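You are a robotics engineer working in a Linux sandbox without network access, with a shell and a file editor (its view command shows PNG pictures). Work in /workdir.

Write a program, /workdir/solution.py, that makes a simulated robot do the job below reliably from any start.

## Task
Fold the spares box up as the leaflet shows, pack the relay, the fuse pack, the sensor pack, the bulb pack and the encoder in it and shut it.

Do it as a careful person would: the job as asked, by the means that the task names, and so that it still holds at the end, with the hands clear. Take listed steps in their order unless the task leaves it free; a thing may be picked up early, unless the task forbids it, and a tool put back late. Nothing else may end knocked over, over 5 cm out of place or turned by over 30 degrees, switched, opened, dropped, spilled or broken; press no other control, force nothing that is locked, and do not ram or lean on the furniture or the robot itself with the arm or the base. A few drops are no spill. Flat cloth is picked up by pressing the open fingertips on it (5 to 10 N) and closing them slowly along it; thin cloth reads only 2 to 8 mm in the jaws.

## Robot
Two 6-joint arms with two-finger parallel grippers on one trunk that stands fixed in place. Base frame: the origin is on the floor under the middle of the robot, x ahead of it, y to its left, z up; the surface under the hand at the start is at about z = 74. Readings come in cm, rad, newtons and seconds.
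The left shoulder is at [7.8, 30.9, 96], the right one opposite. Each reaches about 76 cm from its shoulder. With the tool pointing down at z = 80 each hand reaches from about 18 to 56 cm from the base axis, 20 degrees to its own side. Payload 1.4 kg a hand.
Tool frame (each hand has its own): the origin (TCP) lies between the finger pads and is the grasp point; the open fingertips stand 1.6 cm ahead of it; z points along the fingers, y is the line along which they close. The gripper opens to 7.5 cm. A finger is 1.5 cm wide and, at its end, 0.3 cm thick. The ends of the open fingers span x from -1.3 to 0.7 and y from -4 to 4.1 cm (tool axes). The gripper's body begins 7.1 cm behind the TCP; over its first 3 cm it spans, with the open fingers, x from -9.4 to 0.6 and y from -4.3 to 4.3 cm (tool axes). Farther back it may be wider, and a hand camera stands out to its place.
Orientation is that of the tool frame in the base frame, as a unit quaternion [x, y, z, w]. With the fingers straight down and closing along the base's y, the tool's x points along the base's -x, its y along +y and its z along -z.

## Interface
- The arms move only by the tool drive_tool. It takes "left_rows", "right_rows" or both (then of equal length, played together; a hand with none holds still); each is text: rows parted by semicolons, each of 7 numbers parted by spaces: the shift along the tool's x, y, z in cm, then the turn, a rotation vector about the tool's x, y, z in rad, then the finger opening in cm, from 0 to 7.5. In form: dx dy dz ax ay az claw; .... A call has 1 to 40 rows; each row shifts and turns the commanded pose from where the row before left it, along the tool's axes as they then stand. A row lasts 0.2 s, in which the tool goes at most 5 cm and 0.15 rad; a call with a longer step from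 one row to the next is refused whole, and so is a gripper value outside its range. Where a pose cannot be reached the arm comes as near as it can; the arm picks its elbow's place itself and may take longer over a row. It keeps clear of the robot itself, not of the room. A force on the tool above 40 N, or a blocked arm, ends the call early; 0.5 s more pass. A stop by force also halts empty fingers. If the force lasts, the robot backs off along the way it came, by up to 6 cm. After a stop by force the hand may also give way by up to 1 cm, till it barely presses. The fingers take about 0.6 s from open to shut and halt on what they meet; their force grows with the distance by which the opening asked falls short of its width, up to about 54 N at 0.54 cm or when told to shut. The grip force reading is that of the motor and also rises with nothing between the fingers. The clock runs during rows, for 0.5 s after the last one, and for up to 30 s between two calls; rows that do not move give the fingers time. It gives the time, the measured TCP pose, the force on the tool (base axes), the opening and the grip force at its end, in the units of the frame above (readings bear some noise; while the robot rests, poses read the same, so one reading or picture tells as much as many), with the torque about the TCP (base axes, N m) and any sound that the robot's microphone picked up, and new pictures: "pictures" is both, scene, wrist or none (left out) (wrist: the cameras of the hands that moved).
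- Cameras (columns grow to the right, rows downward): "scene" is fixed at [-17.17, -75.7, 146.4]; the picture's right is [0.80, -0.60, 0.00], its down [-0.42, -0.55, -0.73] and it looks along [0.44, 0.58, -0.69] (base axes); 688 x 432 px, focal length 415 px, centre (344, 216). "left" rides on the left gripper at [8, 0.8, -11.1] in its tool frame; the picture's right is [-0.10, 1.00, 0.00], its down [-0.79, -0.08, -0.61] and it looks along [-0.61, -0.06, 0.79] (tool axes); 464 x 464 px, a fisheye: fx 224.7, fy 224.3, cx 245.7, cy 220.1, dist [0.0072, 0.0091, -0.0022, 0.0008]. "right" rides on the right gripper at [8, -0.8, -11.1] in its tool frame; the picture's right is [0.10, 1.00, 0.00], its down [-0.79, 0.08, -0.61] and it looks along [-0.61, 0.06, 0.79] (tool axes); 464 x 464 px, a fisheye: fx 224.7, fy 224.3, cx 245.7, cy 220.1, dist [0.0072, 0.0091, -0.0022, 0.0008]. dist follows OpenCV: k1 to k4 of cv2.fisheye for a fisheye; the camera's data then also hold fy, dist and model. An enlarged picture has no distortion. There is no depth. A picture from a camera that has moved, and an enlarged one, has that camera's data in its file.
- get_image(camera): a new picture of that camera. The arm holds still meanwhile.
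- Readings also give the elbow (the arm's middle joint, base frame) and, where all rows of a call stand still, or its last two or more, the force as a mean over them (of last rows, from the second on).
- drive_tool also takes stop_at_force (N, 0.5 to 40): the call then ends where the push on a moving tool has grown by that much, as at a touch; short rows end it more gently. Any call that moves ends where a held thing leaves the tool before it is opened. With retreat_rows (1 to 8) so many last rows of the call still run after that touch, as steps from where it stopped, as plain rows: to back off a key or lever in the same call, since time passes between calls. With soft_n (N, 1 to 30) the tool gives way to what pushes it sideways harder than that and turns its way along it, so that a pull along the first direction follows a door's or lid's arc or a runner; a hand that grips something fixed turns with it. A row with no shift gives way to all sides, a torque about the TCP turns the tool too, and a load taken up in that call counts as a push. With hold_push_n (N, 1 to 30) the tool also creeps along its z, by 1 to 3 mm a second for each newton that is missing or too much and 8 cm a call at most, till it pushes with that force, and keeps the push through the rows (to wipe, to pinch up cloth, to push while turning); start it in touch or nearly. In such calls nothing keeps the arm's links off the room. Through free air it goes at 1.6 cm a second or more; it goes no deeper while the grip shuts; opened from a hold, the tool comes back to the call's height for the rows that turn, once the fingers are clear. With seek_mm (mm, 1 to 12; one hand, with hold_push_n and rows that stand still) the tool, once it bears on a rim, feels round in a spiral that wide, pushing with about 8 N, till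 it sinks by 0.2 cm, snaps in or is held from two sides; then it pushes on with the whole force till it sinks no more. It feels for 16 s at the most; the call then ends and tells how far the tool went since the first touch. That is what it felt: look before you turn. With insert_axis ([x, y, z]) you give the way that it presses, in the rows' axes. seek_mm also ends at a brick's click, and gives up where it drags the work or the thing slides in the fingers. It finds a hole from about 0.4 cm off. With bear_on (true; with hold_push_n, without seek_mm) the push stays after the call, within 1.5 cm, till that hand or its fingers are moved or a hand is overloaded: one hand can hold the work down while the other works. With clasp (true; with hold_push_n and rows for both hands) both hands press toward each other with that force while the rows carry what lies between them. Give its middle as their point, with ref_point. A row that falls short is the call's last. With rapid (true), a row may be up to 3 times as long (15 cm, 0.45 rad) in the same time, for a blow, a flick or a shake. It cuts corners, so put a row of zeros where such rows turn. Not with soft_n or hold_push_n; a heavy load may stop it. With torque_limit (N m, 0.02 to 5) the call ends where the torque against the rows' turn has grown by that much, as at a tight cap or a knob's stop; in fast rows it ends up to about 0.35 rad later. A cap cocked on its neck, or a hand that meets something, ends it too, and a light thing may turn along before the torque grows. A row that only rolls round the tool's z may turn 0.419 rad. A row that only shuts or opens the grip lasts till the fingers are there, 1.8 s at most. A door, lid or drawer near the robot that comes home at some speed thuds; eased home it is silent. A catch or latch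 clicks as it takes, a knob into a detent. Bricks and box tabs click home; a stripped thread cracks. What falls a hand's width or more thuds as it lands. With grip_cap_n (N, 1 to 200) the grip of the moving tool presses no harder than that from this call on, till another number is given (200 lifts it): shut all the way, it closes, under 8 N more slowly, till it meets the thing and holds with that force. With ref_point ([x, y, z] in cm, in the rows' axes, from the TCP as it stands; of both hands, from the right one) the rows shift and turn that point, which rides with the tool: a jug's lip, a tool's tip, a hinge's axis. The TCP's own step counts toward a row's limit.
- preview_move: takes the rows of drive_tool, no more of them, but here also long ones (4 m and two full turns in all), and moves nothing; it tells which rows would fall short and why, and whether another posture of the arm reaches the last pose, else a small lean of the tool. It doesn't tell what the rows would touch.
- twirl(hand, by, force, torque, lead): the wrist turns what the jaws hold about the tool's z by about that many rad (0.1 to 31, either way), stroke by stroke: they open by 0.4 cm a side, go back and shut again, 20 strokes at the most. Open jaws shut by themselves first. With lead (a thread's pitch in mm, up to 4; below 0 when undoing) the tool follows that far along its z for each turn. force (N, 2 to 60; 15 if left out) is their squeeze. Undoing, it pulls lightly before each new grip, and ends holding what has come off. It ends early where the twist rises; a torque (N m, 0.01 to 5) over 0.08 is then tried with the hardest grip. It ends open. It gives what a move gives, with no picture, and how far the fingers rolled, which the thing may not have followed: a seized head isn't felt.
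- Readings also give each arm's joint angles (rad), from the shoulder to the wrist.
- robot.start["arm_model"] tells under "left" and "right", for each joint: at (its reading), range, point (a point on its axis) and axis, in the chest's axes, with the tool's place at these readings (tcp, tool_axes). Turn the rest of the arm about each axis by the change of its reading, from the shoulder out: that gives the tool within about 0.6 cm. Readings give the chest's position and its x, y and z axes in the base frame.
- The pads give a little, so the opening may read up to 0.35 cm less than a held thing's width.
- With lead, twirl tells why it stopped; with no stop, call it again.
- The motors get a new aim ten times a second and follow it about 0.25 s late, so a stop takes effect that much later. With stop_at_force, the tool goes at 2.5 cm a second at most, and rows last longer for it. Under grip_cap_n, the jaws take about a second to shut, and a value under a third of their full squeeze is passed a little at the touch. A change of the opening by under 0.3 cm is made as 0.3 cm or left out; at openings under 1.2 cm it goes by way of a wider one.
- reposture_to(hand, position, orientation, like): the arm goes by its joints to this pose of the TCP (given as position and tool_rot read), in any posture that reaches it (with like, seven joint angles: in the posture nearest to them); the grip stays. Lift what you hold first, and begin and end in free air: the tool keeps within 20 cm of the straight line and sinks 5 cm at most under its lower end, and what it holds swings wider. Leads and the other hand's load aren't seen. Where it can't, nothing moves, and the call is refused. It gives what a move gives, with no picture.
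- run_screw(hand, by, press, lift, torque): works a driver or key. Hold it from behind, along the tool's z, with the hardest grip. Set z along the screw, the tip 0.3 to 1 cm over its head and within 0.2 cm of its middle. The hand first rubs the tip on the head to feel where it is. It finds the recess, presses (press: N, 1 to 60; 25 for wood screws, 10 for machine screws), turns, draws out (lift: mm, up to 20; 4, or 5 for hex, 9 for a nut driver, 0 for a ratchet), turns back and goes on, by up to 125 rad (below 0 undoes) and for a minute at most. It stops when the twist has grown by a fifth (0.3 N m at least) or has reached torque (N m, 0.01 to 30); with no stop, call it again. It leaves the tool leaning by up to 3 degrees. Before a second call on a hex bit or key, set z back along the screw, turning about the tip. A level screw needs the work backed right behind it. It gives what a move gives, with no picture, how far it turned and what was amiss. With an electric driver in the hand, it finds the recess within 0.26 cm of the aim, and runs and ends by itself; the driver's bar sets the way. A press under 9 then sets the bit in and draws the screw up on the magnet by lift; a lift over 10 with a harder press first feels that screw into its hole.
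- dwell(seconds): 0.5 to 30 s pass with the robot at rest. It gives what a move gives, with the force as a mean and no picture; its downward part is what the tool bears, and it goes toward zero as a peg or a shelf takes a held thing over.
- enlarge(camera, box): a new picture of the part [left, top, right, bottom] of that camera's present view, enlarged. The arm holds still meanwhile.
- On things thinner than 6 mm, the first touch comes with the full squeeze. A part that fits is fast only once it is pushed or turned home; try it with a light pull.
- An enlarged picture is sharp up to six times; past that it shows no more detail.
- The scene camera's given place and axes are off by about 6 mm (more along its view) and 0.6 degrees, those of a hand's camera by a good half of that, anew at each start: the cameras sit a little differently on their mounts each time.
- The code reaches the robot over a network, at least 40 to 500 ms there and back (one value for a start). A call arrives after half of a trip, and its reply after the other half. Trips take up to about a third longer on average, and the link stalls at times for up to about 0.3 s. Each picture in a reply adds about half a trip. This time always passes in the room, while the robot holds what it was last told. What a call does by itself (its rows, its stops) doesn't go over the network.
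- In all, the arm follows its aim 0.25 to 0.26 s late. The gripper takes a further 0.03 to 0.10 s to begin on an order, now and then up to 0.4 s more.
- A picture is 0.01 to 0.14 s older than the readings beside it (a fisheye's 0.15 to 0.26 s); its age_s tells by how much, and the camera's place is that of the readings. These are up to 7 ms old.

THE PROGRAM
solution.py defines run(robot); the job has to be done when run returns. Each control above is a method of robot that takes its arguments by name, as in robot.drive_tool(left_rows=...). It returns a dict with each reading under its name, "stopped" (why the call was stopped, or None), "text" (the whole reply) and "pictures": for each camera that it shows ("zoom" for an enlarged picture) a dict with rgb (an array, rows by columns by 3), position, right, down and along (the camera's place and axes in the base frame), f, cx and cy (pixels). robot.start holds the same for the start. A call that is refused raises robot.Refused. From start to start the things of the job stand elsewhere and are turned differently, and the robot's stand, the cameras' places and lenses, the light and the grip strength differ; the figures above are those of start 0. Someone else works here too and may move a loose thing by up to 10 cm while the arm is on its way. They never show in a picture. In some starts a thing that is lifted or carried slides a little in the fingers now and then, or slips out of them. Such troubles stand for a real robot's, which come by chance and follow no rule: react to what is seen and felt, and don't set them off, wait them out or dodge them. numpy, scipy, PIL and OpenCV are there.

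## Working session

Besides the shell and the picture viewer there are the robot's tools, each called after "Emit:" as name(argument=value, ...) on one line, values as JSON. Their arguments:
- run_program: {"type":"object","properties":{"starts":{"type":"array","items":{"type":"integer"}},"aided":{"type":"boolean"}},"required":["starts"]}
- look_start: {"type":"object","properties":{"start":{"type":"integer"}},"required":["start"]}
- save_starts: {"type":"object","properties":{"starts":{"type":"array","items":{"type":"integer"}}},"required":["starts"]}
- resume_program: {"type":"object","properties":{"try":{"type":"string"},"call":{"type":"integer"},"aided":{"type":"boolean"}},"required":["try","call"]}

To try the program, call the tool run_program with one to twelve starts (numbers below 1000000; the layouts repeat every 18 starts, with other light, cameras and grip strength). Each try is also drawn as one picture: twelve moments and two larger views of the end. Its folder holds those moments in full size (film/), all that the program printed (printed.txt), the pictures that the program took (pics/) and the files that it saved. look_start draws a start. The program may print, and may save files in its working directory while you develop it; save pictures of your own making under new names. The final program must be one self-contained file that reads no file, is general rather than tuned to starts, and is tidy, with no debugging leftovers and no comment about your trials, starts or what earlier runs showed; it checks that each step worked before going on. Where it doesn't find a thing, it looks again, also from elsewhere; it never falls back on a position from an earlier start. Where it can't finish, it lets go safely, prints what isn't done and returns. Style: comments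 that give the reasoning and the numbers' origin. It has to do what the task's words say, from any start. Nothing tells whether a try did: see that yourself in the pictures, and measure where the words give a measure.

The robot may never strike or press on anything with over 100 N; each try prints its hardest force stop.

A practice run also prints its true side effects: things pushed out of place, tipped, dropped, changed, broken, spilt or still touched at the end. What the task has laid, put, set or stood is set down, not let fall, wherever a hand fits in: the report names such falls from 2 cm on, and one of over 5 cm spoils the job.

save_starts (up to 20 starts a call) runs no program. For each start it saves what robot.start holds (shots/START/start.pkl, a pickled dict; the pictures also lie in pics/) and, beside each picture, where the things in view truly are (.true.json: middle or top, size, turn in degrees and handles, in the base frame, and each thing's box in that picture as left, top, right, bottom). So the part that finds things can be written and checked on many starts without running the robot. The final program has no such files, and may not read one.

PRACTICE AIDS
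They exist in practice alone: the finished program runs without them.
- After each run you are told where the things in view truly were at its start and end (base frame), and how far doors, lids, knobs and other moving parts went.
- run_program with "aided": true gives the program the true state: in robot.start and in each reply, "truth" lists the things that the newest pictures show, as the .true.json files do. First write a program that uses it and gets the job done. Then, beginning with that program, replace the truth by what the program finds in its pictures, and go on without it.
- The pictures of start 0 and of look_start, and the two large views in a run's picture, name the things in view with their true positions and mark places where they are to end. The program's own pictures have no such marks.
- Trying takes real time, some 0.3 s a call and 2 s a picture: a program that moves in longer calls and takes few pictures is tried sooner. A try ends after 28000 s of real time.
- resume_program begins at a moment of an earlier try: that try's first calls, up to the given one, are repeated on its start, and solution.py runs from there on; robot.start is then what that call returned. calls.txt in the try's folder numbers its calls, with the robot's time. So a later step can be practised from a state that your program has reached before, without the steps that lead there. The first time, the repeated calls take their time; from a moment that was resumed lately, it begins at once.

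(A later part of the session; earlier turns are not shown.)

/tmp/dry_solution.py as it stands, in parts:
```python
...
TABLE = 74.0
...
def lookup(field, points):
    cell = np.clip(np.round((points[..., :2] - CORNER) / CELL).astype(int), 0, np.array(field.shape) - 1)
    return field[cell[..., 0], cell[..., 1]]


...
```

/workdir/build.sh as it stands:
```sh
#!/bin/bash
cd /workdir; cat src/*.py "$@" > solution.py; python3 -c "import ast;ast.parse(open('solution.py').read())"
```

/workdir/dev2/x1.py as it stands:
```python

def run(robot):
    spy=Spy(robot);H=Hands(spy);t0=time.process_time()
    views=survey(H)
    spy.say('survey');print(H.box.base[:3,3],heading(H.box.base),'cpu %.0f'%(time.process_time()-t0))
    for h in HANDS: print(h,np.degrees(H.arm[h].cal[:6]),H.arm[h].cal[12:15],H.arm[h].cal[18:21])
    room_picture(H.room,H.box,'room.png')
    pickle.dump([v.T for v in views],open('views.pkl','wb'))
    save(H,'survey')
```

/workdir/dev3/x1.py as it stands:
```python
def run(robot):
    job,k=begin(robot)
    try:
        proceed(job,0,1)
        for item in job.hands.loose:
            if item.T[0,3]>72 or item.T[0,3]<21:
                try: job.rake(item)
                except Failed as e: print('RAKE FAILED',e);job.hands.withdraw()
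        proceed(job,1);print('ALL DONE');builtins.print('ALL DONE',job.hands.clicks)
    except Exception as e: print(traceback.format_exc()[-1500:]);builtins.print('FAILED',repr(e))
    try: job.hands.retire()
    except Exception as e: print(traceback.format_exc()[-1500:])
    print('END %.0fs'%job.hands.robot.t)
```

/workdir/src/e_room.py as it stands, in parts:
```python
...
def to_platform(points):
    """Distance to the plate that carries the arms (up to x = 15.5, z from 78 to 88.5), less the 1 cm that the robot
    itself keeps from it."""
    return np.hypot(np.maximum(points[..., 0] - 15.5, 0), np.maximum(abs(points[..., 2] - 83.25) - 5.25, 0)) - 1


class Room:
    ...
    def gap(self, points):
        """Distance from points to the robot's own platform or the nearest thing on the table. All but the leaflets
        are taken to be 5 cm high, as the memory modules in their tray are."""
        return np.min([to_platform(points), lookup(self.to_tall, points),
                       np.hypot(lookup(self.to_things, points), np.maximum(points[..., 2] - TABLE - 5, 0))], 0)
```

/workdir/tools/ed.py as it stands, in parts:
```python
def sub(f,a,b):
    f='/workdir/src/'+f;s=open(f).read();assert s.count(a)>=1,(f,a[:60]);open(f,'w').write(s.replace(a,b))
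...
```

```bash
cd /workdir && sed -n 331,660p src/j_job.py
```

```text
            self.let_go(holder)
            hands.box = self.box.bent({way.name: 82})
            self.inspect({way.name: (0, 95), NAMES[PARENT[NAMES.index(way.name)]]: (60, 93)})
            if way.name in todo():
                raise Failed("the %s does not stay in" % way.name)

        self.until(lambda: not todo(), once, lambda: self.inspect({n: (0, 95) for n in todo()}), 8)

    # ------------------------------------------------------------------------------------------------ the front
    def straighten(self, name):
        """A crease's friction holds a wall anywhere within some 7 degrees; after a pinch it stands at the upper end."""
        found = self.planner.choose(self.planner.grips([name]), [], self.box.base[None], litter=self.hands.litter())
        if found:
            self.approach(found.way)
            self.grasp(found.way)
            self.let_go(found.way)
            self.hands.box = self.box.bent({name: self.box[name] + 4})

    def rock(self, way):
        """The tabs meet the base 20 degrees early. Tilted outward, the inner pad draws the wall up and over; a light
        grip then slides to the wall's foot, and tilting back draws the tabs down into their slots."""
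        hands, h, base = self.hands, way.hand, self.box.base
        for tilt, height, down, grip in ((-8, 1.6, 0, 200), (-6, .8, 18, 10), (-6, .8, 14, 40), (10, .8, 14, 40), (0, .8, 0, 30)):
            hands.follow(h, base @ way.at(tilt, 0, -.34, height), 0, (3 * base[:3, 1] - down * Z, TIP), still=3, grip_cap_n=grip)
            self.tell(way, "squeeze %d %.1f %d %d" % (tilt, height, down, grip))  # dbg
            if hands.opening(h) < .3:
                raise Failed("the front wall is not between the fingers")
        hands.follow(h, hands.pose(h), 5, still=3)
        hands.follow(h, raised(hands.pose(h), 9), grip_cap_n=200)

    def roll(self):
        """The front ears stop the front wall at upright only if a side wall stands true, so the other hand grips one."""
        tilts = [-50] if self.box["front"] < 20 else [-50, -42, -34]       # only a flat hand gets under a low edge
        choices = (lambda: combinations(Roll, self.box, station=[-2, 0, 2], tilt=tilts, **Astride.CHOICES),
                   lambda: self.planner.grips(force=18.0))
        self.plan(*choices)
        for name in SIDES:
            if self.box[name] < 82:
                self.straighten(name)
        way, holder = self.both(*choices)
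        self.hands.clicks = 0
        self.push_up(way)
        if self.shove(way, way.bent, len(way.path) - 7, 7, 12) < 145:
            raise Failed("the inner wall does not go down")
        self.rock(way)
        self.let_go(holder)

    def seat(self):
        """Presses on the rolled wall's top till its tabs click home."""
        hands = self.hands
        way, _ = self.both(lambda: combinations(Seat, hand=HANDS, station=[-4, 0, 4], sign=[1, -1], lean=[-20, 0, 20]), list)
        hands.settle(way.hand, self.box.base @ raised(way.poses[1], 1), within=.2)
        for force in (8, 16, 24):
            if hands.clicks < 2:
                hands.follow(way.hand, [self.box.base @ raised(way.poses[1], -.3)] * 2, push=(-force * Z, TIP), step=1.2)
        self.let_go(way)

    def close_front(self):
        hands, presses = self.hands, []
        rolled = dict.fromkeys(FRONT[:3] + SIDES + EARS[2:], 90)
        review = lambda: self.inspect({"front": (0, 72), "top,inner": (0, 66)}, rolled, (0, -8, 26))

        def once():
            if self.box["front"] < 80:
                if self.box["front"] + self.box["top,inner"] < 12:
                    self.fold(["top"], 21, 0, (-2, 0, 2), (49, 42))
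                self.roll()
            elif len(presses) % 3 == 2:
                way, _ = self.both(lambda: combinations(Hold, name=["front"], station=[-2, 0, 2], force=[18.0], **Astride.CHOICES), list)
                presses.append(way)
                self.grasp(way)
                self.rock(way)
            else:
                presses.append(self.seat())
                self.planner.spurned[self.tried] += 1
            review()
            if self.box["front"] < 80:
                raise Failed("the front wall springs open")

        self.until(lambda: self.box["front"] >= 80 and (hands.clicks >= 2 or len(presses) > 6), once, review, 8)

    # ------------------------------------------------------------------------------------------------ the items
    def carry(self, item, way, turned, goal, boxed=False):
        """Takes the item up and sets it down at `goal`, which moves along with the box if `boxed`."""
        hands, h, self.tried = self.hands, way.hand, way.key
        print("carry", item.name, way.key, item.T[:2, 3], "->", goal[:2, 3])  # dbg
        before = item.T
        hands.park(OTHER[h])
        self.hover(way, before @ turned)
        if not self.sight([hands.picture(h)], item, 13, 1.1):
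            self.seek(item)
            hands.park(OTHER[h])
        source = item.T @ turned
        print("   seen off by", (inv(before) @ item.T)[:2, 3], "%.0f" % heading(inv(before) @ item.T), hands.robot.item(item))  # dbg
        if np.isinf(self.planner.costs([way], source[None], -3)) or self.planner.gap(way, source, hands.litter(item), self.box) < -.5:
            raise Failed("the %s has been moved" % item.name)
        if norm(hands.pose(h)[:3, 3] - (source @ way.poses[0])[:3, 3]) > 2.5:
            self.hover(way, source)
        hands.settle(h, source @ way.poses[1])
        hands.follow(h, source @ way.poses[2], push=(-Z, TIP), step=1.5)
        if apply(hands.pose(h), TIP)[2] > apply(source @ way.poses[2], TIP)[2] + 1:
            raise Failed("a finger has landed on the %s" % item.name)
        hands.play(h, hands.aim[h], 0, still=1, grip_cap_n=20)
        width = hands.opening(h)
        print("   width %.2f" % width, "tip", apply(inv(source) @ hands.pose(h), TIP))  # dbg
        hands.loose.remove(item)
        hands.carrier = h
        try:
            held = lambda: hands.opening(h) > 1.2
            if held():
                hands.follow(h, source @ way.poses[[1, 0]], step=2.5)
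            if held():
                self.hover(way, goal, 0)
            if held() and boxed:
                slot = inv(self.box.base) @ goal
                self.look(h)
                goal = self.box.base @ slot
            if held():
                hands.settle(h, goal @ way.poses[1], within=.3)
                hands.follow(h, raised(goal @ way.poses[2], -.1), push=(-2 * Z, TIP), step=1.5)
            if not held():
                raise Failed("the %s is not in the fingers" % item.name)
            if apply(hands.pose(h), TIP)[2] > apply(goal @ way.poses[2], TIP)[2] + 1.5:
                raise Failed("the %s has met something on its way down" % item.name)
            hands.play(h, hands.aim[h], hands.opening(h) + 1.1, still=2)
            hands.carrier = None
        finally:
            under = hands.pose(h) @ inv(way.poses[2])
            item.T = pose(turn(Z, heading(under)), [*under[:2, 3], TABLE])
            hands.loose.append(item)
        hands.follow(h, goal @ way.poses[[1, 0]], step=2.5)
        hands.play(h, hands.aim[h], OPEN, grip_cap_n=200)
        if not self.sight([hands.picture(h)], item, 4, 1.1):
            self.seek(item)
        print("   put off by", (inv(goal) @ item.T)[:2, 3], hands.robot.item(item))  # dbg

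    def rake(self, item):
        hands = self.hands
        cloud = np.vstack([self.box.cloud(), hands.litter(item)])
        # It goes 9 cm, best toward x = 42, the middle of the hands' reach, and to where there is room round it.
        shifts = 9 * turn(Z, np.arange(0, 360, 20.0))[:, 0]
        path = apply(item.T, shifts * np.array([.5, 1])[:, None, None])
        room = np.minimum(hands.room.gap(path), cKDTree(cloud).query(path)[0]) - item.size[0] / 2
        worth = np.minimum(room[1], 5) - abs(path[1, :, 0] - 42)
        ways = (way for k in np.argsort(-worth) if room[:, k].min() > 1
                for way in self.planner.ranked(combinations(Rake, hands.arm, item, shifts[k], **Rake.CHOICES), item.T, 2))
        way = next((way for way in ways if self.planner.gap(way, item.T, hands.litter(item), self.box) > 0), None)
        if way is None:
            raise Failed("the %s is out of reach" % item.name)
        h, self.tried, before = way.hand, way.key, item.T
        print("rake", item.name, way.key, item.T[:2, 3])  # dbg
        hands.park(OTHER[h])
        self.hover(way, item.T)
        self.sight([hands.picture(h)], item, 13, 1.1)
        if norm(item.T[:3, 3] - before[:3, 3]) > 3:
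            raise Failed("the %s has been moved" % item.name)
        before = item.T
        print("   ", hands.robot.item(item))  # dbg
        hands.settle(h, before @ raised(way.poses[1], 1.2))
        self.bear(h, before @ way.poses[1], way.point, way.force)
        hands.follow(h, before @ blend(way.poses[1], way.poses[2], [.25, .5, .75, 1]), push=(-way.force * Z, way.point), step=1)
        hands.follow(h, before @ way.poses[2:], step=2)
        item.T = before @ pose(p=way.shift)
        self.sight([hands.picture(h)], item, 13, 1.1) or self.seek(item)
        print("   ", hands.robot.item(item))  # dbg
        if norm(item.T[:3, 3] - before[:3, 3]) < 2:
            raise Failed("the %s does not come along" % item.name)

    def clear(self, uses, ground):
        """Carries items off that lie on this ground, or in the way of the hands in these uses (way, place of the box)."""
        balls = [self.hands.arm[way.hand].balls(self.hands.arm[way.hand].solve(base @ way.poses), way.openings) for way, base in uses]
        centres = np.vstack([ground] + [c.reshape(-1, 3) for c, _ in balls])
        radii = np.concatenate([np.ones(len(ground))] + [np.tile(r, len(c)) for c, r in balls])
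        zone = centres[centres[:, 2] - radii < TABLE + 4]
        todo = lambda: [item for item in self.hands.loose if (cdist(item.cloud(), centres) - radii).min() < 1]
        moving = []

        def once():
            for item in todo():
                goals, free = self.planner.spots(item, zone)
                found = self.planner.transfer(item, goals, np.maximum(18 - free, 0) / 4)
                if found:
                    moving.append(item)
                    return self.carry(item, *found)
            for item in todo():
                item.bother += 3
            raise Failed("the %s can't be got out of the way" % todo()[0].name)

        self.until(lambda: not todo() or len(moving) > 8, once, lambda: self.seek(moving[-1]) if moving else None, 3)

    def slots(self, item):
        """The free ones of six places in the box, as poses in its frame. Items lie lengthwise from its front to its
        back, clear of where the lid's flap (y below -6.2) and its wings come down."""
        poses = pose(turn(Z, [[90], [-90]]), [(x, y, CARD / 2) for x in (-5, 0, 5) for y in (item.size[0] / 2 - 5.7, 6.9 - item.size[0] / 2)]).reshape(-1, 4, 4)
        taken = np.vstack([other.cloud() for other in self.packed.values()] + [apply(inv(self.box.base), self.hands.litter(item))])
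        return poses[[cdist(apply(T, item.points)[:, :2], taken[:, :2]).min(initial=9) > .8 for T in poses]]

    def inside(self, item):
        return (abs(apply(inv(self.box.base), item.cloud())[:, :2] - (0, .7)) < (9.3, 7.7)).all()

    def stow(self, item):
        item.T = inv(self.box.base) @ item.T
        self.hands.loose.remove(item)
        self.packed[item.name] = item

    def pack(self):
        hands, planner, moving = self.hands, self.planner, []

        def once():
            moving.append(hands.loose[0])
            if len(moving) > 25:
                raise Failed("the %s does not get into the box" % moving[-1].name)
            for item in sorted(hands.loose, key=lambda item: -item.size[0]):
                found = planner.transfer(item, self.box.base @ self.slots(item), boxed=True)
                if found:
                    moving[-1] = item
                    self.carry(item, *found, boxed=True)
                    if not self.inside(item):
                        raise Failed("the %s does not lie in the box" % item.name)
                    return self.stow(item)
                if self.inside(item):          # it has slipped into the box, to where no grip fits
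                    return self.stow(item)
            # No grip suits both an item and the box: the item goes by way of a place where one does, or is raked to one.
            item = moving[-1]
            found = planner.by_way(item, self.box.base @ self.slots(item))
            self.carry(item, *found) if found else self.rake(item)

        self.until(lambda: not hands.loose, once, lambda: (self.inspect(), self.seek(moving[-1])), 10)

    # ------------------------------------------------------------------------------------------------ the lid
    def edge(self):
        """Where the middle of the lid's front edge is, in the box's frame."""
        return apply(inv(self.box.base), self.box.point("lid", PIVOT[NAMES.index("flap")]))

    def raise_lid(self):
        """Leaves the lid's edge high enough for a finger to get under it, with the hand clear of the table."""
        hands, review = self.hands, lambda: self.inspect({"back": (0, 45)}, eye=(14, 10, 26))

        def once():
            way, holder = self.both(lambda: combinations(Raise, self.box, name=["flap", "right wing", "left wing"], station=[-2, 0, 2], **Astride.CHOICES),
                                    lambda: self.planner.grips(force=16.0, height=2.9, stations=(-4, -2)))
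            h, base = way.hand, self.box.base
            self.grasp(way)
            self.shove(way, 0, len(way.path) - 1, 12, 8)
            hands.wait(SETTING)
            hands.follow(h, base @ way.rest, step=1.5)
            here = hands.pose(h)
            hands.follow(h, [here, here, here @ pose(p=-7 * Z)], [3, 5, 5], step=2)
            hands.box = self.box.bent({"back": 22})
            self.let_go(holder)
            review()
            if self.edge()[2] < 4.8:
                raise Failed("the lid does not stay up")

        self.until(lambda: self.edge()[2] >= 4.8, once, review)

    def shutting(self):
        """The ways to shut the lid, and to hold the box for that by the top of its front wall."""
        ways = lambda: combinations(Shut, self.box, station=[-2.5, 0, 2.5], tilt=[-42, -34, -26], **Astride.CHOICES)
        return ways, lambda: self.pins([(x, -7.82, 4.85) for x in (-2.5, 0, 2.5)], 10) if ways()[0].shared else []

    def tuck(self, way):
        """The outer finger presses the lid down lightly while the inner one pushes the flap in, step by step, till
        the lid drops: then the flap is behind the front wall."""
        hands, h, base = self.hands, way.hand, self.box.base
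        hands.follow(h, base @ [way.tuck(way.NEAR + 1, 6.6), way.tuck(way.NEAR + 2, 5.9)], [6.6, 5.9], step=1, still=1, grip_cap_n=8)
        for opening, force in ((5.9, 1), (5.55, 3), (5.2, 4), (4.85, 5), (4.5, 5), (4.15, 5), (3.8, 6)):
            hands.follow(h, base @ way.tuck(way.LANDS, opening), opening, (-force * Z, way.finger(opening, 1)), step=1, still=1)
            self.tell(way, "tuck %.1f" % opening)  # dbg
            if apply(inv(base) @ hands.pose(h), way.finger(hands.opening(h), 1))[2] < way.tips[np.searchsorted(way.angles, way.LANDS), 2] - .3:
                break
        else:
            raise Failed("the lid's flap does not go in")
        opening = hands.opening(h) + 1.2
        hands.follow(h, base @ way.tuck(80, opening), opening, (-3 * Z, way.finger(opening, 1)), step=1)
        for lid, force in ((84, 2), (90, 2), (90, 6)):
            hands.follow(h, base @ way.path[np.searchsorted(way.angles, lid)], OPEN, (-force * Z, way.finger(OPEN, 1)), step=1, still=1)
            self.tell(way, "pressed %d" % force)  # dbg
        hands.wait(3)
        hands.follow(h, base @ [raised(way.path[-1], up) for up in (0, 2, 8)], step=1.5, grip_cap_n=200)

    def shut(self):
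        hands, shut = self.hands, lambda: self.edge()[1] < -6 and self.edge()[2] < 5.9
        review = lambda: self.inspect({"back": (10, 92), "lid": (0, 92)}, {"back": 90, "lid": 90}, (15, -6, 24))

        def once():
            way, holder = self.both(*self.shutting())
            h, (alone, near) = way.hand, np.searchsorted(way.angles, [way.ALONE, way.NEAR])
            if holder:
                self.push_up(way)
                self.shove(way, way.bent, alone, 12, 3)
                hands.box = self.box.bent({"back": 90, "lid": way.ALONE, EARS[0]: 90, EARS[1]: 90})
                self.let_go(holder)
                hands.follow(holder.hand, self.box.base @ holder.poses[0] @ pose(p=-6 * Z), step=3)
                hands.travel(holder.hand, PARKED[holder.hand], alone=True)
                self.look(h, {"lid": (35, 65)}, 2)
                self.shove(way, alone, near, 6, 3, tries=1)
                hands.box = self.box.bent({"lid": way.NEAR})
            for _ in range(2):
                self.look(h, {"lid": (55, 80)}, 1)
                hands.settle(h, self.box.base @ way.tuck(way.NEAR, OPEN), within=.2)
            self.tell(way, "tilted")  # dbg
            self.tuck(way)
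            hands.box = self.box.bent({"back": 90, "lid": 90})
            review()
            if not shut():
                raise Failed("the lid does not stay shut")

        self.until(shut, once, review)

    def steps(self):
        """The leaflet's steps in their order, with the packing before the last."""
        return [("finding the blank and the items", self.take_stock),
                ("folding the sides up", lambda: self.fold(SIDES, 80, 149)),
                # The front strip can be reached from inside only before the ears are in, and it takes a slight bend
                # for a finger to get under its edge later.
                ("easing the front strip's edge up", lambda: self.fold(["top"], 19, 0, (-2, 0, 2), (49, 42))),
                ("turning the ears in", self.fold_ears),
                ("raising the front wall and locking it over the ears", self.close_front),
                ("folding the lid's wings and flap up", lambda: self.fold(["right wing", "left wing", "flap"], 83, 156)),
                ("raising the lid", self.raise_lid),
                # With the box already where the lid can be shut, it need not be drawn about full.
                ("packing the items", lambda: (self.plan(*self.shutting()), self.pack())),
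                ("shutting the lid", self.shut)]
```

```bash
cd /workdir/tools && export OMP_NUM_THREADS=1 OPENBLAS_NUM_THREADS=1 && python3 - <<'E'
from ed import *
sub('e_room.py','''        are taken to be 5 cm high, as the memory modules in their tray are."""
        return np.min([to_platform(points), lookup(self.to_tall, points),
                       np.hypot(lookup(self.to_things, points), np.maximum(points[..., 2] - TABLE - 5, 0))], 0)''',
'''        are taken to be 5 cm high, as the memory modules in their tray are. The leaflets lean back by some 19 degrees."""
        height = points[..., 2] - TABLE
        return np.min([to_platform(points), lookup(self.to_tall, points - .25 * height[..., None] * X),
                       np.hypot(lookup(self.to_things, points), np.maximum(height - 5, 0))], 0)''')
E
cat ed.py; cat m.sh; (time python3 dry.py 045_start0) 2>&1 | tail -8
```

```text
def sub(f,a,b):
    f='/workdir/src/'+f;s=open(f).read();assert s.count(a)>=1,(f,a[:60]);open(f,'w').write(s.replace(a,b))
def between(f,a,b,new):
    f='/workdir/src/'+f;s=open(f).read();i=s.index(a);j=s.index(b,i);open(f,'w').write(s[:i]+new+s[j:])
#!/bin/bash
# m.sh RUN [from-pattern] [names to drop]
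sed -n "/${2:-.}/,\$p" /workdir/runs/$1/log.txt | sed -E "s/ at \[[^)]*\)//; s/\([0-9., -]*\)//; s/(${3:-zzz})=[-0-9/?]*//g; s/; the commanded pose.*//; s/ \(the readings are.*//; s/stopped in //; s/cpu0\.[0-9]//; s/ +/ /g" | grep -v -E "SOUND|\^\^|^ File |^Traceback" | cut -c1-220
045_start0 ok t=1061 maxcpu 8 draws 4 carries 9 rakes 0 fails 0 room 0

real	0m39.972s
user	0m38.814s
sys	0m1.151s
```

```bash
cd /workdir && ./build.sh dev3/hooks.py dev3/x1.py && ls runs | tail -3
```

```text
045_start6
045_start9
046_start17
```

Emit:
run_program(starts=[0,2,5,7,9,10,12,13,14,15,16,17], aided=true)

```text
start 0: the program ran to its end; ended at 1290 s after 560 calls; force stops 6, the hardest at 40 N; side effects: none; picture: runs/047_start0/film.png
truly, at the start (base frame, cm): spares box middle [30.9, -22.0, 74.1], turned 152.0 degrees; relay middle [21.5, 12.7, 75.1], turned -153.0 degrees; spares box inside top [30.8, -22.2, 74.3], turned 152.0 degrees; fuse pack middle [32.7, 5.1, 74.9], turned -112.0 degrees; sensor pack middle [61.0, 5.4, 75.1], turned 59.0 degrees; bulb pack middle [43.4, 2.6, 75.0], turned -113.0 degrees; encoder middle [25.8, 3.2, 75.2], turned -147.0 degrees; spares box front wall middle [35.9, -12.7, 74.1], turned to -0.0 degrees (shut 90.0, open 0.0); spares box wall top middle [37.2, -10.3, 74.1], turned to -0.0 degrees (shut 90.0, open 0.0); spares box inner wall middle [38.5, -7.9, 74.1], turned to -0.0 degrees (shut 90.0, open 0.0); spares box left front ear middle [46.6, -18.3, 74.1], turned to -0.0 degrees (shut 90.0, open 0.0); spares box left side middle [41.5, -27.8, 74.1], turned to 0.0 degrees (shut 90.0, open 0.0); spares box right front ear middle [25.4, -6.9, 74.1], turned to -0.0 degrees (shut 90.0, open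 0.0); spares box right side middle [20.3, -16.3, 74.1], turned to 0.0 degrees (shut 90.0, open 0.0); spares box back wall middle [25.9, -31.3, 74.1], turned to -0.0 degrees (shut 90.0, open 0.0); heat sink middle [25.1, 32.0, 75.5], turned -90.0 degrees
truly, at the end (base frame, cm): spares box middle [42.2, -19.0, 74.1], turned 171.0 degrees; relay middle [28.8, 14.3, 75.1], turned -154.0 degrees; spares box inside top [42.2, -19.2, 74.3], turned 171.0 degrees; fuse pack middle [32.7, 5.1, 74.9], turned -112.0 degrees; sensor pack middle [61.0, 5.4, 75.1], turned 59.0 degrees; bulb pack middle [42.3, 8.9, 75.0], turned -3.0 degrees; encoder middle [25.8, 3.2, 75.2], turned -147.0 degrees; heat sink middle [25.1, 32.0, 75.5], turned -90.0 degrees; test plate middle [36.6, 52.5, 75.5], turned -90.0 degrees; red memory module middle [39.4, 29.2, 76.4], turned -90.0 degrees; yellow power module middle [43.4, 29.2, 76.6], turned 0.0 degrees; blue graphics card middle [47.4, 29.2, 77.7], turned 180.0 degrees; spares box right lid wing middle [28.1, -38.0, 74.2], turned to 0.1 degrees (shut 90.0, open 0.0); spares box lid flap middle [37.6, -48.9, 74.1], turned to 0.0 degrees (shut 90.0, open 0.0); parts holder middle [41.6, 26.0, 75.3], turned -90.0 degrees; spares box lid middle [39.1, -39.4, 74.2], turned to -0.1 degrees (shut 90.0, open 0.0)
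truly, parts that move: spares box front wall turns from 90 (shut) to 0 (open) degrees: -0 at the start, -0.4 to 0.7 on the way, 0 at the end; spares box wall top turns from 90 (shut) to 0 (open) degrees: -0 at the start, -0 to 45 on the way, 18.6 at the end; spares box inner wall turns from 90 (shut) to 0 (open) degrees: -0 at the start, -0 to 14.6 on the way, 3.4 at the end; spares box left front ear turns from 90 (shut) to 0 (open) degrees: -0 at the start, -13.5 to 1.7 on the way, 1.4 at the end; spares box left side turns from 90 (shut) to 0 (open) degrees: 0 at the start, -0.1 to 141 on the way, 83.3 at the end; spares box right front ear turns from 90 (shut) to 0 (open) degrees: -0 at the start, -4.2 to 2 on the way, 1.3 at the end; spares box right side turns from 90 (shut) to 0 (open) degrees: 0 at the start, -0.1 to 136.5 on the way, 81.1 at the end; spares box back wall turns from 90 (shut) to 0 (open) degrees: -0 at the start, -0.9 to 1 on the way, 0.1 at the end
FAILED Failed('the right front ear does not stay in')

start 2: the program ran to its end; ended at 1220 s after 543 calls; force stops 0; side effects: none; picture: runs/047_start2/film.png
truly, at the start (base frame, cm): spares box middle [48.9, -5.0, 74.1], turned -155.0 degrees; relay middle [61.0, 15.3, 75.1], turned -69.0 degrees; spares box inside top [49.0, -5.1, 74.3], turned -155.0 degrees; fuse pack middle [47.3, 19.6, 74.9], turned 100.0 degrees; sensor pack middle [38.9, 18.8, 75.1], turned 166.0 degrees; bulb pack middle [55.1, 25.4, 75.0], turned -80.0 degrees; encoder middle [74.9, 15.0, 75.2], turned -122.0 degrees; spares box right front ear middle [33.5, -0.2, 74.1], turned to -0.0 degrees (shut 90.0, open 0.0); spares box right side middle [37.9, -10.0, 74.1], turned to 0.0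 degrees (shut 90.0, open 0.0); spares box front wall middle [44.5, 4.6, 74.1], turned to -0.0 degrees (shut 90.0, open 0.0); spares box wall top middle [43.4, 7.1, 74.1], turned to -0.0 degrees (shut 90.0, open 0.0); spares box inner wall middle [42.3, 9.6, 74.1], turned to 0.0 degrees (shut 90.0, open 0.0); spares box right back ear middle [42.3, -19.6, 74.1], turned to 0.0 degrees (shut 90.0, open 0.0); heat sink middle [45.1, 47.0, 75.5], turned -90.0 degrees; spares box back wall middle [53.3, -14.6, 74.1], turned to -0.0 degrees (shut 90.0, open 0.0); spares box right lid wing middle [47.6, -28.6, 74.1], turned to 0.0 degrees (shut 90.0, open 0.0)
truly, at the end (base frame, cm): spares box middle [41.3, -7.0, 74.2], turned -152.0 degrees; relay middle [38.1, 40.7, 75.1], turned -43.0 degrees; spares box inside top [41.4, -7.2, 74.3], turned -152.0 degrees; fuse pack middle [37.4, 30.6, 74.9], turned 91.0 degrees; sensor pack middle [45.3, 25.8, 75.1], turned -136.0 degrees; bulb pack middle [55.1, 25.4, 75.0], turned -80.0 degrees; encoder middle [68.8, 19.7, 75.2], turned -123.0 degrees; heat sink middle [45.1, 47.0, 75.5], turned -90.0 degrees; processor fan middle [45.1, 36.0, 74.7], turned -90.0 degrees; red memory module middle [55.4, 44.2, 76.4], turned -90.0 degrees; processor middle [56.1, 33.2, 76.0], turned -90.0 degrees; spares box right lid wing middle [41.5, -30.7, 74.2], turned to 0.6 degrees (shut 90.0, open 0.0); red memory module middle [59.4, 44.2, 76.4], turned -90.0 degrees
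truly, parts that move: spares box right front ear turns from 90 (shut) to 0 (open) degrees: -0 at the start, -8 to 1.5 on the way, -0.2 at the end; spares box right side turns from 90 (shut) to 0 (open) degrees: 0 at the start, 0 to 138.4 on the way, 82.6 at the end; spares box front wall turns from 90 (shut) to 0 (open) degrees: -0 at the start, -0.7 to 2.5 on the way, 0 at the end; spares box wall top turns from 90 (shut) to 0 (open) degrees: -0 at the start, -0 to 147.6 on the way, 83.6 at the end; spares box inner wall turns from 90 (shut) to 0 (open) degrees: 0 at the start, -1.5 to 15.4 on the way, 0.9 at the end; spares box right back ear turns from 90 (shut) to 0 (open) degrees: 0 at the start, -8 to 134.3 on the way, 78.9 at the end; spares box back wall turns from 90 (shut) to 0 (open) degrees: -0 at the start, -0.4 to 0.5 on the way, -0 at the end; spares box right lid wing turns from 90 (shut) to 0 (open) degrees: 0 at the start, 0 to 0.7 on the way, 0.6 at the end
FAILED Failed('the front wall is not between the fingers')

start 5: the program ran to its end; ended at 1390 s after 621 calls; force stops 6, the hardest at 40 N; side effects: none; picture: runs/047_start5/film.png
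truly, at the start (base frame, cm): spares box middle [37.7, -9.3, 74.1], turned -167.0 degrees; relay middle [53.0, -0.2, 75.1], turned -76.0 degrees; spares box inside top [37.8, -9.5, 74.3], turned -167.0 degrees; fuse pack middle [32.6, 15.1, 74.9], turned -113.0 degrees; sensor pack middle [20.3, 13.5, 75.1], turned 58.0 degrees; bulb pack middle [46.0, 16.3, 75.0], turned 172.0 degrees; encoder middle [55.0, 15.5, 75.2], turned 41.0 degrees; processor middle [36.1, 23.2, 76.0], turned -90.0 degrees; coin cell middle [42.1, 23.2, 76.0], turned -90.0 degrees; spares box right side middle [26.0, -12.0, 74.1], turned to 0.0 degrees (shut 90.0, open 0.0); purple licence dongle middle [47.8, 23.2, 76.9], turned -90.0 degrees; spares box right back ear middle [28.4, -22.3, 74.1], turned to 0.0 degrees (shut 90.0, open 0.0); spares box inner wall middle [34.1, 6.3, 74.1], turned to 0.0 degrees (shut 90.0, open 0.0); spares box back wall middle [40.1, -19.6, 74.1], turned to -0.0 degrees (shut 90.0, open 0.0); processor fan middle [25.1, 26.0, 74.7], turned -90.0 degrees; spares box right front ear middle [23.5, -1.6, 74.1], turned to -0.0 degrees (shut 90.0, open 0.0)
truly, at the end (base frame, cm): spares box middle [45.9, -19.6, 74.1], turned 170.0 degrees; spares box inside top [45.8, -19.8, 74.3], turned 170.0 degrees; fuse pack middle [32.6, 15.1, 74.9], turned -113.0 degrees; sensor pack middle [26.2, 18.2, 75.1], turned 58.0 degrees; bulb pack middle [46.0, 16.3, 75.0], turned 172.0 degrees; red memory module middle [35.4, 34.2, 76.4], turned -90.0 degrees; heat sink middle [25.1, 37.0, 75.5], turned -90.0 degrees; red memory module middle [39.4, 34.2, 76.4], turned -90.0 degrees; test plate middle [36.6, 57.5, 75.5], turned -90.0 degrees; parts holder middle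 [41.6, 31.0, 75.3], turned -90.0 degrees; spares box right lid wing middle [31.4, -38.3, 74.2], turned to 0.2 degrees (shut 90.0, open 0.0); processor fan middle [25.1, 26.0, 74.7], turned -90.0 degrees; processor middle [36.1, 23.2, 76.0], turned -90.0 degrees; spares box lid flap middle [40.7, -49.4, 74.2], turned to 0.2 degrees (shut 90.0, open 0.0); spares box lid middle [42.3, -39.9, 74.2], turned to -0.1 degrees (shut 90.0, open 0.0); spares box right back ear middle [36.5, -26.0, 77.4], turned to 87.1 degrees (shut 90.0, open 0.0)
truly, parts that move: spares box right side turns from 90 (shut) to 0 (open) degrees: 0 at the start, 0 to 140.2 on the way, 67.3 at the end; spares box right back ear turns from 90 (shut) to 0 (open) degrees: 0 at the start, -11.9 to 146.1 on the way, 87.1 at the end; spares box inner wall turns from 90 (shut) to 0 (open) degrees: 0 at the start, 0 to 12.8 on the way, 0.8 at the end; spares box back wall turns from 90 (shut) to 0 (open) degrees: -0 at the start, -1 to 3.7 on the way, 0.1 at the end; spares box right front ear turns from 90 (shut) to 0 (open) degrees: -0 at the start, -11.9 to 2.1 on the way, -1.5 at the end; spares box front wall turns from 90 (shut) to 0 (open) degrees: -0 at the start, -1.5 to 0.7 on the way, 0 at the end; spares box wall top turns from 90 (shut) to 0 (open) degrees: -0 at the start, -0 to 45.2 on the way, 17.9 at the end; spares box left side turns from 90 (shut) to 0 (open) degrees: 0 at the start, -0.1 to 137.5 on the way, 81.3 at the end
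FAILED Failed('the right front ear does not stay in')

start 7: the program ran to its end; ended at 1768 s after 697 calls; force stops 3, the hardest at 41 N; side effects: none; picture: runs/047_start7/film.png
truly, at the start (base frame, cm): spares box middle [31.1, -15.5, 74.1], turned 151.0 degrees; relay middle [19.9, 14.6, 75.1], turned 97.0 degrees; spares box inside top [31.1, -15.6, 74.3], turned 151.0 degrees; fuse pack middle [25.3, 15.9, 74.9], turned -90.0 degrees; sensor pack middle [35.5, 14.5, 75.1], turned -55.0 degrees; bulb pack middle [42.6, 5.8, 75.0], turned -102.0 degrees; encoder middle [49.5, 2.0, 75.2], turned 91.0 degrees; processor middle [36.1, 23.2, 76.0], turned -90.0 degrees; coin cell middle [42.1, 23.2, 76.0], turned -90.0 degrees; spares box left side middle [41.7, -21.3, 74.1], turned to 0.0 degrees (shut 90.0, open 0.0); purple licence dongle middle [47.8, 23.2, 76.9], turned -90.0 degrees; processor fan middle [25.1, 26.0, 74.7], turned -90.0 degrees; red memory module middle [35.4, 34.2, 76.4], turned -90.0 degrees; spares box front wall middle [36.3, -6.2, 74.1], turned to -0.0 degrees (shut 90.0, open 0.0); spares box back wall middle [26.0, -24.7, 74.1], turned to -0.0 degrees (shut 90.0, open 0.0); red memory module middle [39.4, 34.2, 76.4], turned -90.0 degrees
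truly, at the end (base frame, cm): spares box middle [37.1, -12.9, 74.1], turned -174.0 degrees; relay middle [19.9, 14.6, 75.1], turned 97.0 degrees; spares box inside top [37.1, -13.1, 74.3], turned -174.0 degrees; fuse pack middle [36.5, -10.2, 75.2], turned -83.0 degrees; sensor pack middle [31.6, -11.4, 75.4], turned -85.0 degrees; bulb pack middle [41.3, -8.8, 75.3], turned -83.0 degrees; encoder middle [32.3, -18.4, 75.5], turned 82.0 degrees; red memory module middle [35.4, 34.2, 76.4], turned -90.0 degrees; heat sink middle [25.1, 37.0, 75.5], turned -90.0 degrees; red memory module middle [39.4, 34.2, 76.4], turned -90.0 degrees; spares box lid flap middle [39.9, -39.2, 82.7], turned to 91.0 degrees (shut 90.0, open 0.0); spares box right lid wing middle [29.8, -33.4, 80.2], turned to 85.3 degrees (shut 90.0, open 0.0); yellow power module middle [43.4, 34.2, 76.6], turned 0.0 degrees; blue graphics card middle [47.4, 34.2, 77.7], turned 180.0 degrees; test plate middle [36.6, 57.5, 75.5], turned -90.0 degrees; parts holder middle [41.6, 31.0, 75.3], turned -90.0 degrees
truly, parts that move: spares box left side turns from 90 (shut) to 0 (open) degrees: 0 at the start, 0 to 139.5 on the way, 89.7 at the end; spares box front wall turns from 90 (shut) to 0 (open) degrees: -0 at the start, -0.3 to 90.6 on the way, 89.4 at the end; spares box back wall turns from 90 (shut) to 0 (open) degrees: -0 at the start, -1.1 to 20.2 on the way, 20 at the end; spares box left front ear turns from 90 (shut) to 0 (open) degrees: -0 at the start, -10.3 to 142 on the way, 89.6 at the end; spares box left back ear turns from 90 (shut) to 0 (open) degrees: 0 at the start, -10.3 to 149.8 on the way, 89 at the end; spares box wall top turns from 90 (shut) to 0 (open) degrees: -0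 at the start, -0 to 98.7 on the way, 84.9 at the end; spares box inner wall turns from 90 (shut) to 0 (open) degrees: -0 at the start, -0 to 109.9 on the way, 94.2 at the end; spares box right side turns from 90 (shut) to 0 (open) degrees: 0 at the start, 0 to 140.3 on the way, 90 at the end
FAILED Failed('there is no free way for the left hand')

start 9: the program ran to its end; ended at 413 s after 170 calls; force stops 0; side effects: spares on the floor; picture: runs/047_start9/film.png
truly, at the start (base frame, cm): spares box middle [45.8, -9.4, 74.1], turned 157.0 degrees; relay middle [65.9, 4.5, 75.1], turned -47.0 degrees; spares box inside top [45.7, -9.6, 74.3], turned 157.0 degrees; fuse pack middle [39.6, 20.5, 74.9], turned 161.0 degrees; sensor pack middle [52.5, 16.9, 75.1], turned -106.0 degrees; bulb pack middle [61.1, 20.3, 75.0], turned -158.0 degrees; encoder middle [76.1, 13.2, 75.2], turned -155.0 degrees; spares box lid flap middle [34.0, -37.3, 74.1], turned to 0.0 degrees (shut 90.0, open 0.0); processor fan middle [40.1, 31.0, 74.7], turned -90.0 degrees; spares box right front ear middle [38.8, 5.2, 74.1], turned to -0.0 degrees (shut 90.0, open 0.0); processor middle [51.1, 28.2, 76.0], turned -90.0 degrees; spares box left lid wing middle [47.8, -33.0, 74.1], turned to 0.0 degrees (shut 90.0, open 0.0); spares box lid middle [37.7, -28.4, 74.1], turned to 0.0 degrees (shut 90.0, open 0.0); heat sink middle [40.1, 42.0, 75.5], turned -90.0 degrees; coin cell middle [57.1, 28.2, 76.0], turned -90.0 degrees; red memory module middle [50.4, 39.2, 76.4], turned -90.0 degrees
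truly, at the end (base frame, cm): spares box middle [24.4, 28.9, 2.3], turned -154.0 degrees; relay middle [65.9, 4.5, 75.1], turned -47.0 degrees; spares box inside top [24.5, 28.8, 2.4], turned -154.0 degrees; fuse pack middle [39.6, 20.5, 74.9], turned 161.0 degrees; sensor pack middle [52.5, 16.9, 75.1], turned -106.0 degrees; bulb pack middle [61.1, 20.3, 75.0], turned -158.0 degrees; encoder middle [68.1, 13.0, 75.2], turned -155.0 degrees; heat sink middle [40.1, 42.0, 75.5], turned -90.0 degrees; processor fan middle [40.1, 31.0, 74.7], turned -90.0 degrees; red memory module middle [50.4, 39.2, 76.4], turned -90.0 degrees; red memory module middle [54.4, 39.2, 76.4], turned -90.0 degrees; processor middle [51.1, 28.2, 76.0], turned -90.0 degrees; yellow power module middle [58.4, 39.2, 76.6], turned 0.0 degrees; parts holder middle [56.6, 36.0, 75.3], turned -90.0 degrees; test plate middle [51.6, 62.5, 75.5], turned -90.0 degrees; blue graphics card middle [62.4, 39.2, 77.7], turned 180.0 degrees
truly, parts that move: spares box lid flap turns from 90 (shut) to 0 (open) degrees: 0 at the start, 0 to 0 on the way, -0 at the end; spares box right front ear turns from 90 (shut) to 0 (open) degrees: -0 at the start, -8.3 to -0 on the way, -1.1 at the end; spares box left lid wing turns from 90 (shut) to 0 (open) degrees: 0 at the start, 0 to 0.1 on the way, 0.1 at the end; spares box lid turns from 90 (shut) to 0 (open) degrees: 0 at the start, -0.3 to 0.1 on the way, -0.1 at the end; spares box right lid wing turns from 90 (shut) to 0 (open) degrees: 0 at the start, 0 to 0.1 on the way, 0.1 at the end; spares box back wall turns from 90 (shut) to 0 (open) degrees: -0 at the start, -0.2 to 0.5 on the way, -0 at the end; spares box left back ear turns from 90 (shut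) to 0 (open) degrees: 0 at the start, -8.2 to 0.1 on the way, -0 at the end; spares box right side turns from 90 (shut) to 0 (open) degrees: 0 at the start, 0 to 138.5 on the way, 81.6 at the end
FAILED Failed("the box can't be made out")

start 10: the program ran to its end; ended at 920 s after 411 calls; force stops 0; side effects: none; picture: runs/047_start10/film.png
truly, at the start (base frame, cm): spares box middle [49.5, -7.0, 74.1], turned 172.0 degrees; relay middle [29.2, 10.0, 75.1], turned 120.0 degrees; spares box inside top [49.5, -7.2, 74.3], turned 172.0 degrees; fuse pack middle [39.2, 20.4, 74.9], turned -155.0 degrees; sensor pack middle [31.1, 2.4, 75.1], turned -98.0 degrees; bulb pack middle [22.6, 20.7, 75.0], turned -130.0 degrees; encoder middle [55.8, 18.1, 75.2], turned -101.0 degrees; spares box right side middle [37.5, -5.4, 74.1], turned to 0.0 degrees (shut 90.0, open 0.0); spares box right back ear middle [36.1, -15.8, 74.1], turned to 0.0 degrees (shut 90.0, open 0.0); spares box right front ear middle [39.0, 5.3, 74.1], turned to -0.0 degrees (shut 90.0, open 0.0); processor middle [41.1, 28.2, 76.0], turned -90.0 degrees; processor fan middle [30.1, 31.0, 74.7], turned -90.0 degrees; spares box right lid wing middle [35.7, -26.3, 74.1], turned to 0.0 degrees (shut 90.0, open 0.0); coin cell middle [47.1, 28.2, 76.0], turned -90.0 degrees; red memory module middle [40.4, 39.2, 76.4], turned -90.0 degrees; spares box back wall middle [48.1, -17.5, 74.1], turned to -0.0 degrees (shut 90.0, open 0.0)
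truly, at the end (base frame, cm): spares box middle [41.1, -10.2, 74.1], turned 146.0 degrees; relay middle [29.2, 10.0, 75.1], turned 120.0 degrees; spares box inside top [41.0, -10.4, 74.3], turned 146.0 degrees; fuse pack middle [39.2, 20.4, 74.9], turned -155.0 degrees; sensor pack middle [22.4, 4.1, 75.1], turned -110.0 degrees; bulb pack middle [22.6, 20.7, 75.0], turned -130.0 degrees; encoder middle [55.8, 18.1, 75.2], turned -101.0 degrees; red memory module middle [40.4, 39.2, 76.4], turned -90.0 degrees; red memory module middle [44.4, 39.2, 76.4], turned -90.0 degrees; processor fan middle [30.1, 31.0, 74.7], turned -90.0 degrees; spares box lid flap middle [24.0, -35.2, 74.2], turned to 0.0 degrees (shut 90.0, open 0.0); yellow power module middle [48.4, 39.2, 76.6], turned 0.0 degrees; processor middle [41.1, 28.2, 76.0], turned -90.0 degrees; blue graphics card middle [52.4, 39.2, 77.7], turned 180.0 degrees; parts holder middle [46.6, 36.0, 75.3], turned -90.0 degrees; coin cell middle [47.1, 28.2, 76.0], turned -90.0 degrees
truly, parts that move: spares box right side turns from 90 (shut) to 0 (open) degrees: 0 at the start, 0 to 137.6 on the way, 81.8 at the end; spares box right back ear turns from 90 (shut) to 0 (open) degrees: 0 at the start, -6.3 to 0.1 on the way, -1.1 at the end; spares box right front ear turns from 90 (shut) to 0 (open) degrees: -0 at the start, -6.3 to 1.9 on the way, -1.3 at the end; spares box right lid wing turns from 90 (shut) to 0 (open) degrees: 0 at the start, 0 to 0.1 on the way, 0.1 at the end; spares box back wall turns from 90 (shut) to 0 (open) degrees: -0 at the start, -0.3 to 0.3 on the way, 0.1 at the end; spares box front wall turns from 90 (shut) to 0 (open) degrees: -0 at the start, -0.3 to 0.7 on the way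, -0 at the end; spares box lid turns from 90 (shut) to 0 (open) degrees: 0 at the start, -0.3 to 0.2 on the way, -0.1 at the end; spares box lid flap turns from 90 (shut) to 0 (open) degrees: 0 at the start, 0 to 0 on the way, 0 at the end
FAILED Failed('the right front ear does not stay in')

start 12: the program ran to its end; ended at 396 s after 144 calls; force stops 0; side effects: none; picture: runs/047_start12/film.png
truly, at the start (base frame, cm): spares box middle [45.9, -13.4, 74.1], turned -152.0 degrees; relay middle [31.7, 14.6, 75.1], turned 59.0 degrees; spares box inside top [45.9, -13.5, 74.3], turned -152.0 degrees; fuse pack middle [55.7, 9.4, 74.9], turned 108.0 degrees; sensor pack middle [39.2, 16.7, 75.1], turned -53.0 degrees; bulb pack middle [48.6, 12.1, 75.0], turned 65.0 degrees; encoder middle [64.6, 7.3, 75.2], turned 46.0 degrees; processor fan middle [40.1, 26.0, 74.7], turned -90.0 degrees; processor middle [51.1, 23.2, 76.0], turned -90.0 degrees; spares box right front ear middle [30.2, -9.5, 74.1], turned to -0.0 degrees (shut 90.0, open 0.0); heat sink middle [40.1, 37.0, 75.5], turned -90.0 degrees; spares box right side middle [35.2, -19.0, 74.1], turned to 0.0 degrees (shut 90.0, open 0.0); red memory module middle [50.4, 34.2, 76.4], turned -90.0 degrees; spares box inner wall middle [38.4, 0.8, 74.1], turned to 0.0 degrees (shut 90.0, open 0.0); spares box front wall middle [40.9, -4.0, 74.1], turned to -0.0 degrees (shut 90.0, open 0.0); coin cell middle [57.1, 23.2, 76.0], turned -90.0 degrees
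truly, at the end (base frame, cm): spares box middle [-26.0, -32.2, 4.7], turned 95.0 degrees; relay middle [31.7, 14.6, 75.1], turned 59.0 degrees; spares box inside top [-25.8, -32.1, 4.6], turned 95.0 degrees; fuse pack middle [55.7, 9.4, 74.9], turned 108.0 degrees; sensor pack middle [39.2, 16.7, 75.1], turned -53.0 degrees; bulb pack middle [48.6, 12.1, 75.0], turned 65.0 degrees; encoder middle [64.6, 7.3, 75.2], turned 46.0 degrees; heat sink middle [40.1, 37.0, 75.5], turned -90.0 degrees; processor fan middle [40.1, 26.0, 74.7], turned -90.0 degrees; test plate middle [51.6, 57.5, 75.5], turned -90.0 degrees; processor middle [51.1, 23.2, 76.0], turned -90.0 degrees; parts holder middle [56.6, 31.0, 75.3], turned -90.0 degrees
truly, parts that move: spares box right front ear turns from 90 (shut) to 0 (open) degrees: -0 at the start, -3.7 to -0 on the way, -0.9 at the end; spares box right side turns from 90 (shut) to 0 (open) degrees: 0 at the start, 0 to 136.3 on the way, 80.4 at the end; spares box inner wall turns from 90 (shut) to 0 (open) degrees: 0 at the start, 0 to 14.7 on the way, 1.9 at the end; spares box front wall turns from 90 (shut) to 0 (open) degrees: -0 at the start, -0.9 to 0.4 on the way, -0.9 at the end; spares box wall top turns from 90 (shut) to 0 (open) degrees: -0 at the start, -0 to 44.9 on the way, 22.2 at the end; spares box right back ear turns from 90 (shut) to 0 (open) degrees: 0 at the start, -3.6 to 0.2 on the way, -0.9 at the end; spares box back wall turns from 90 (shut) to 0 (open) degrees: -0 at the start, -0.3 to 0.3 on the way, 0 at the end; spares box left front ear turns from 90 (shut) to 0 (open) degrees: -0 at the start, -2.2 to 0.4 on the way, -1.2 at the end
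FAILED Failed("the box can't be made out")

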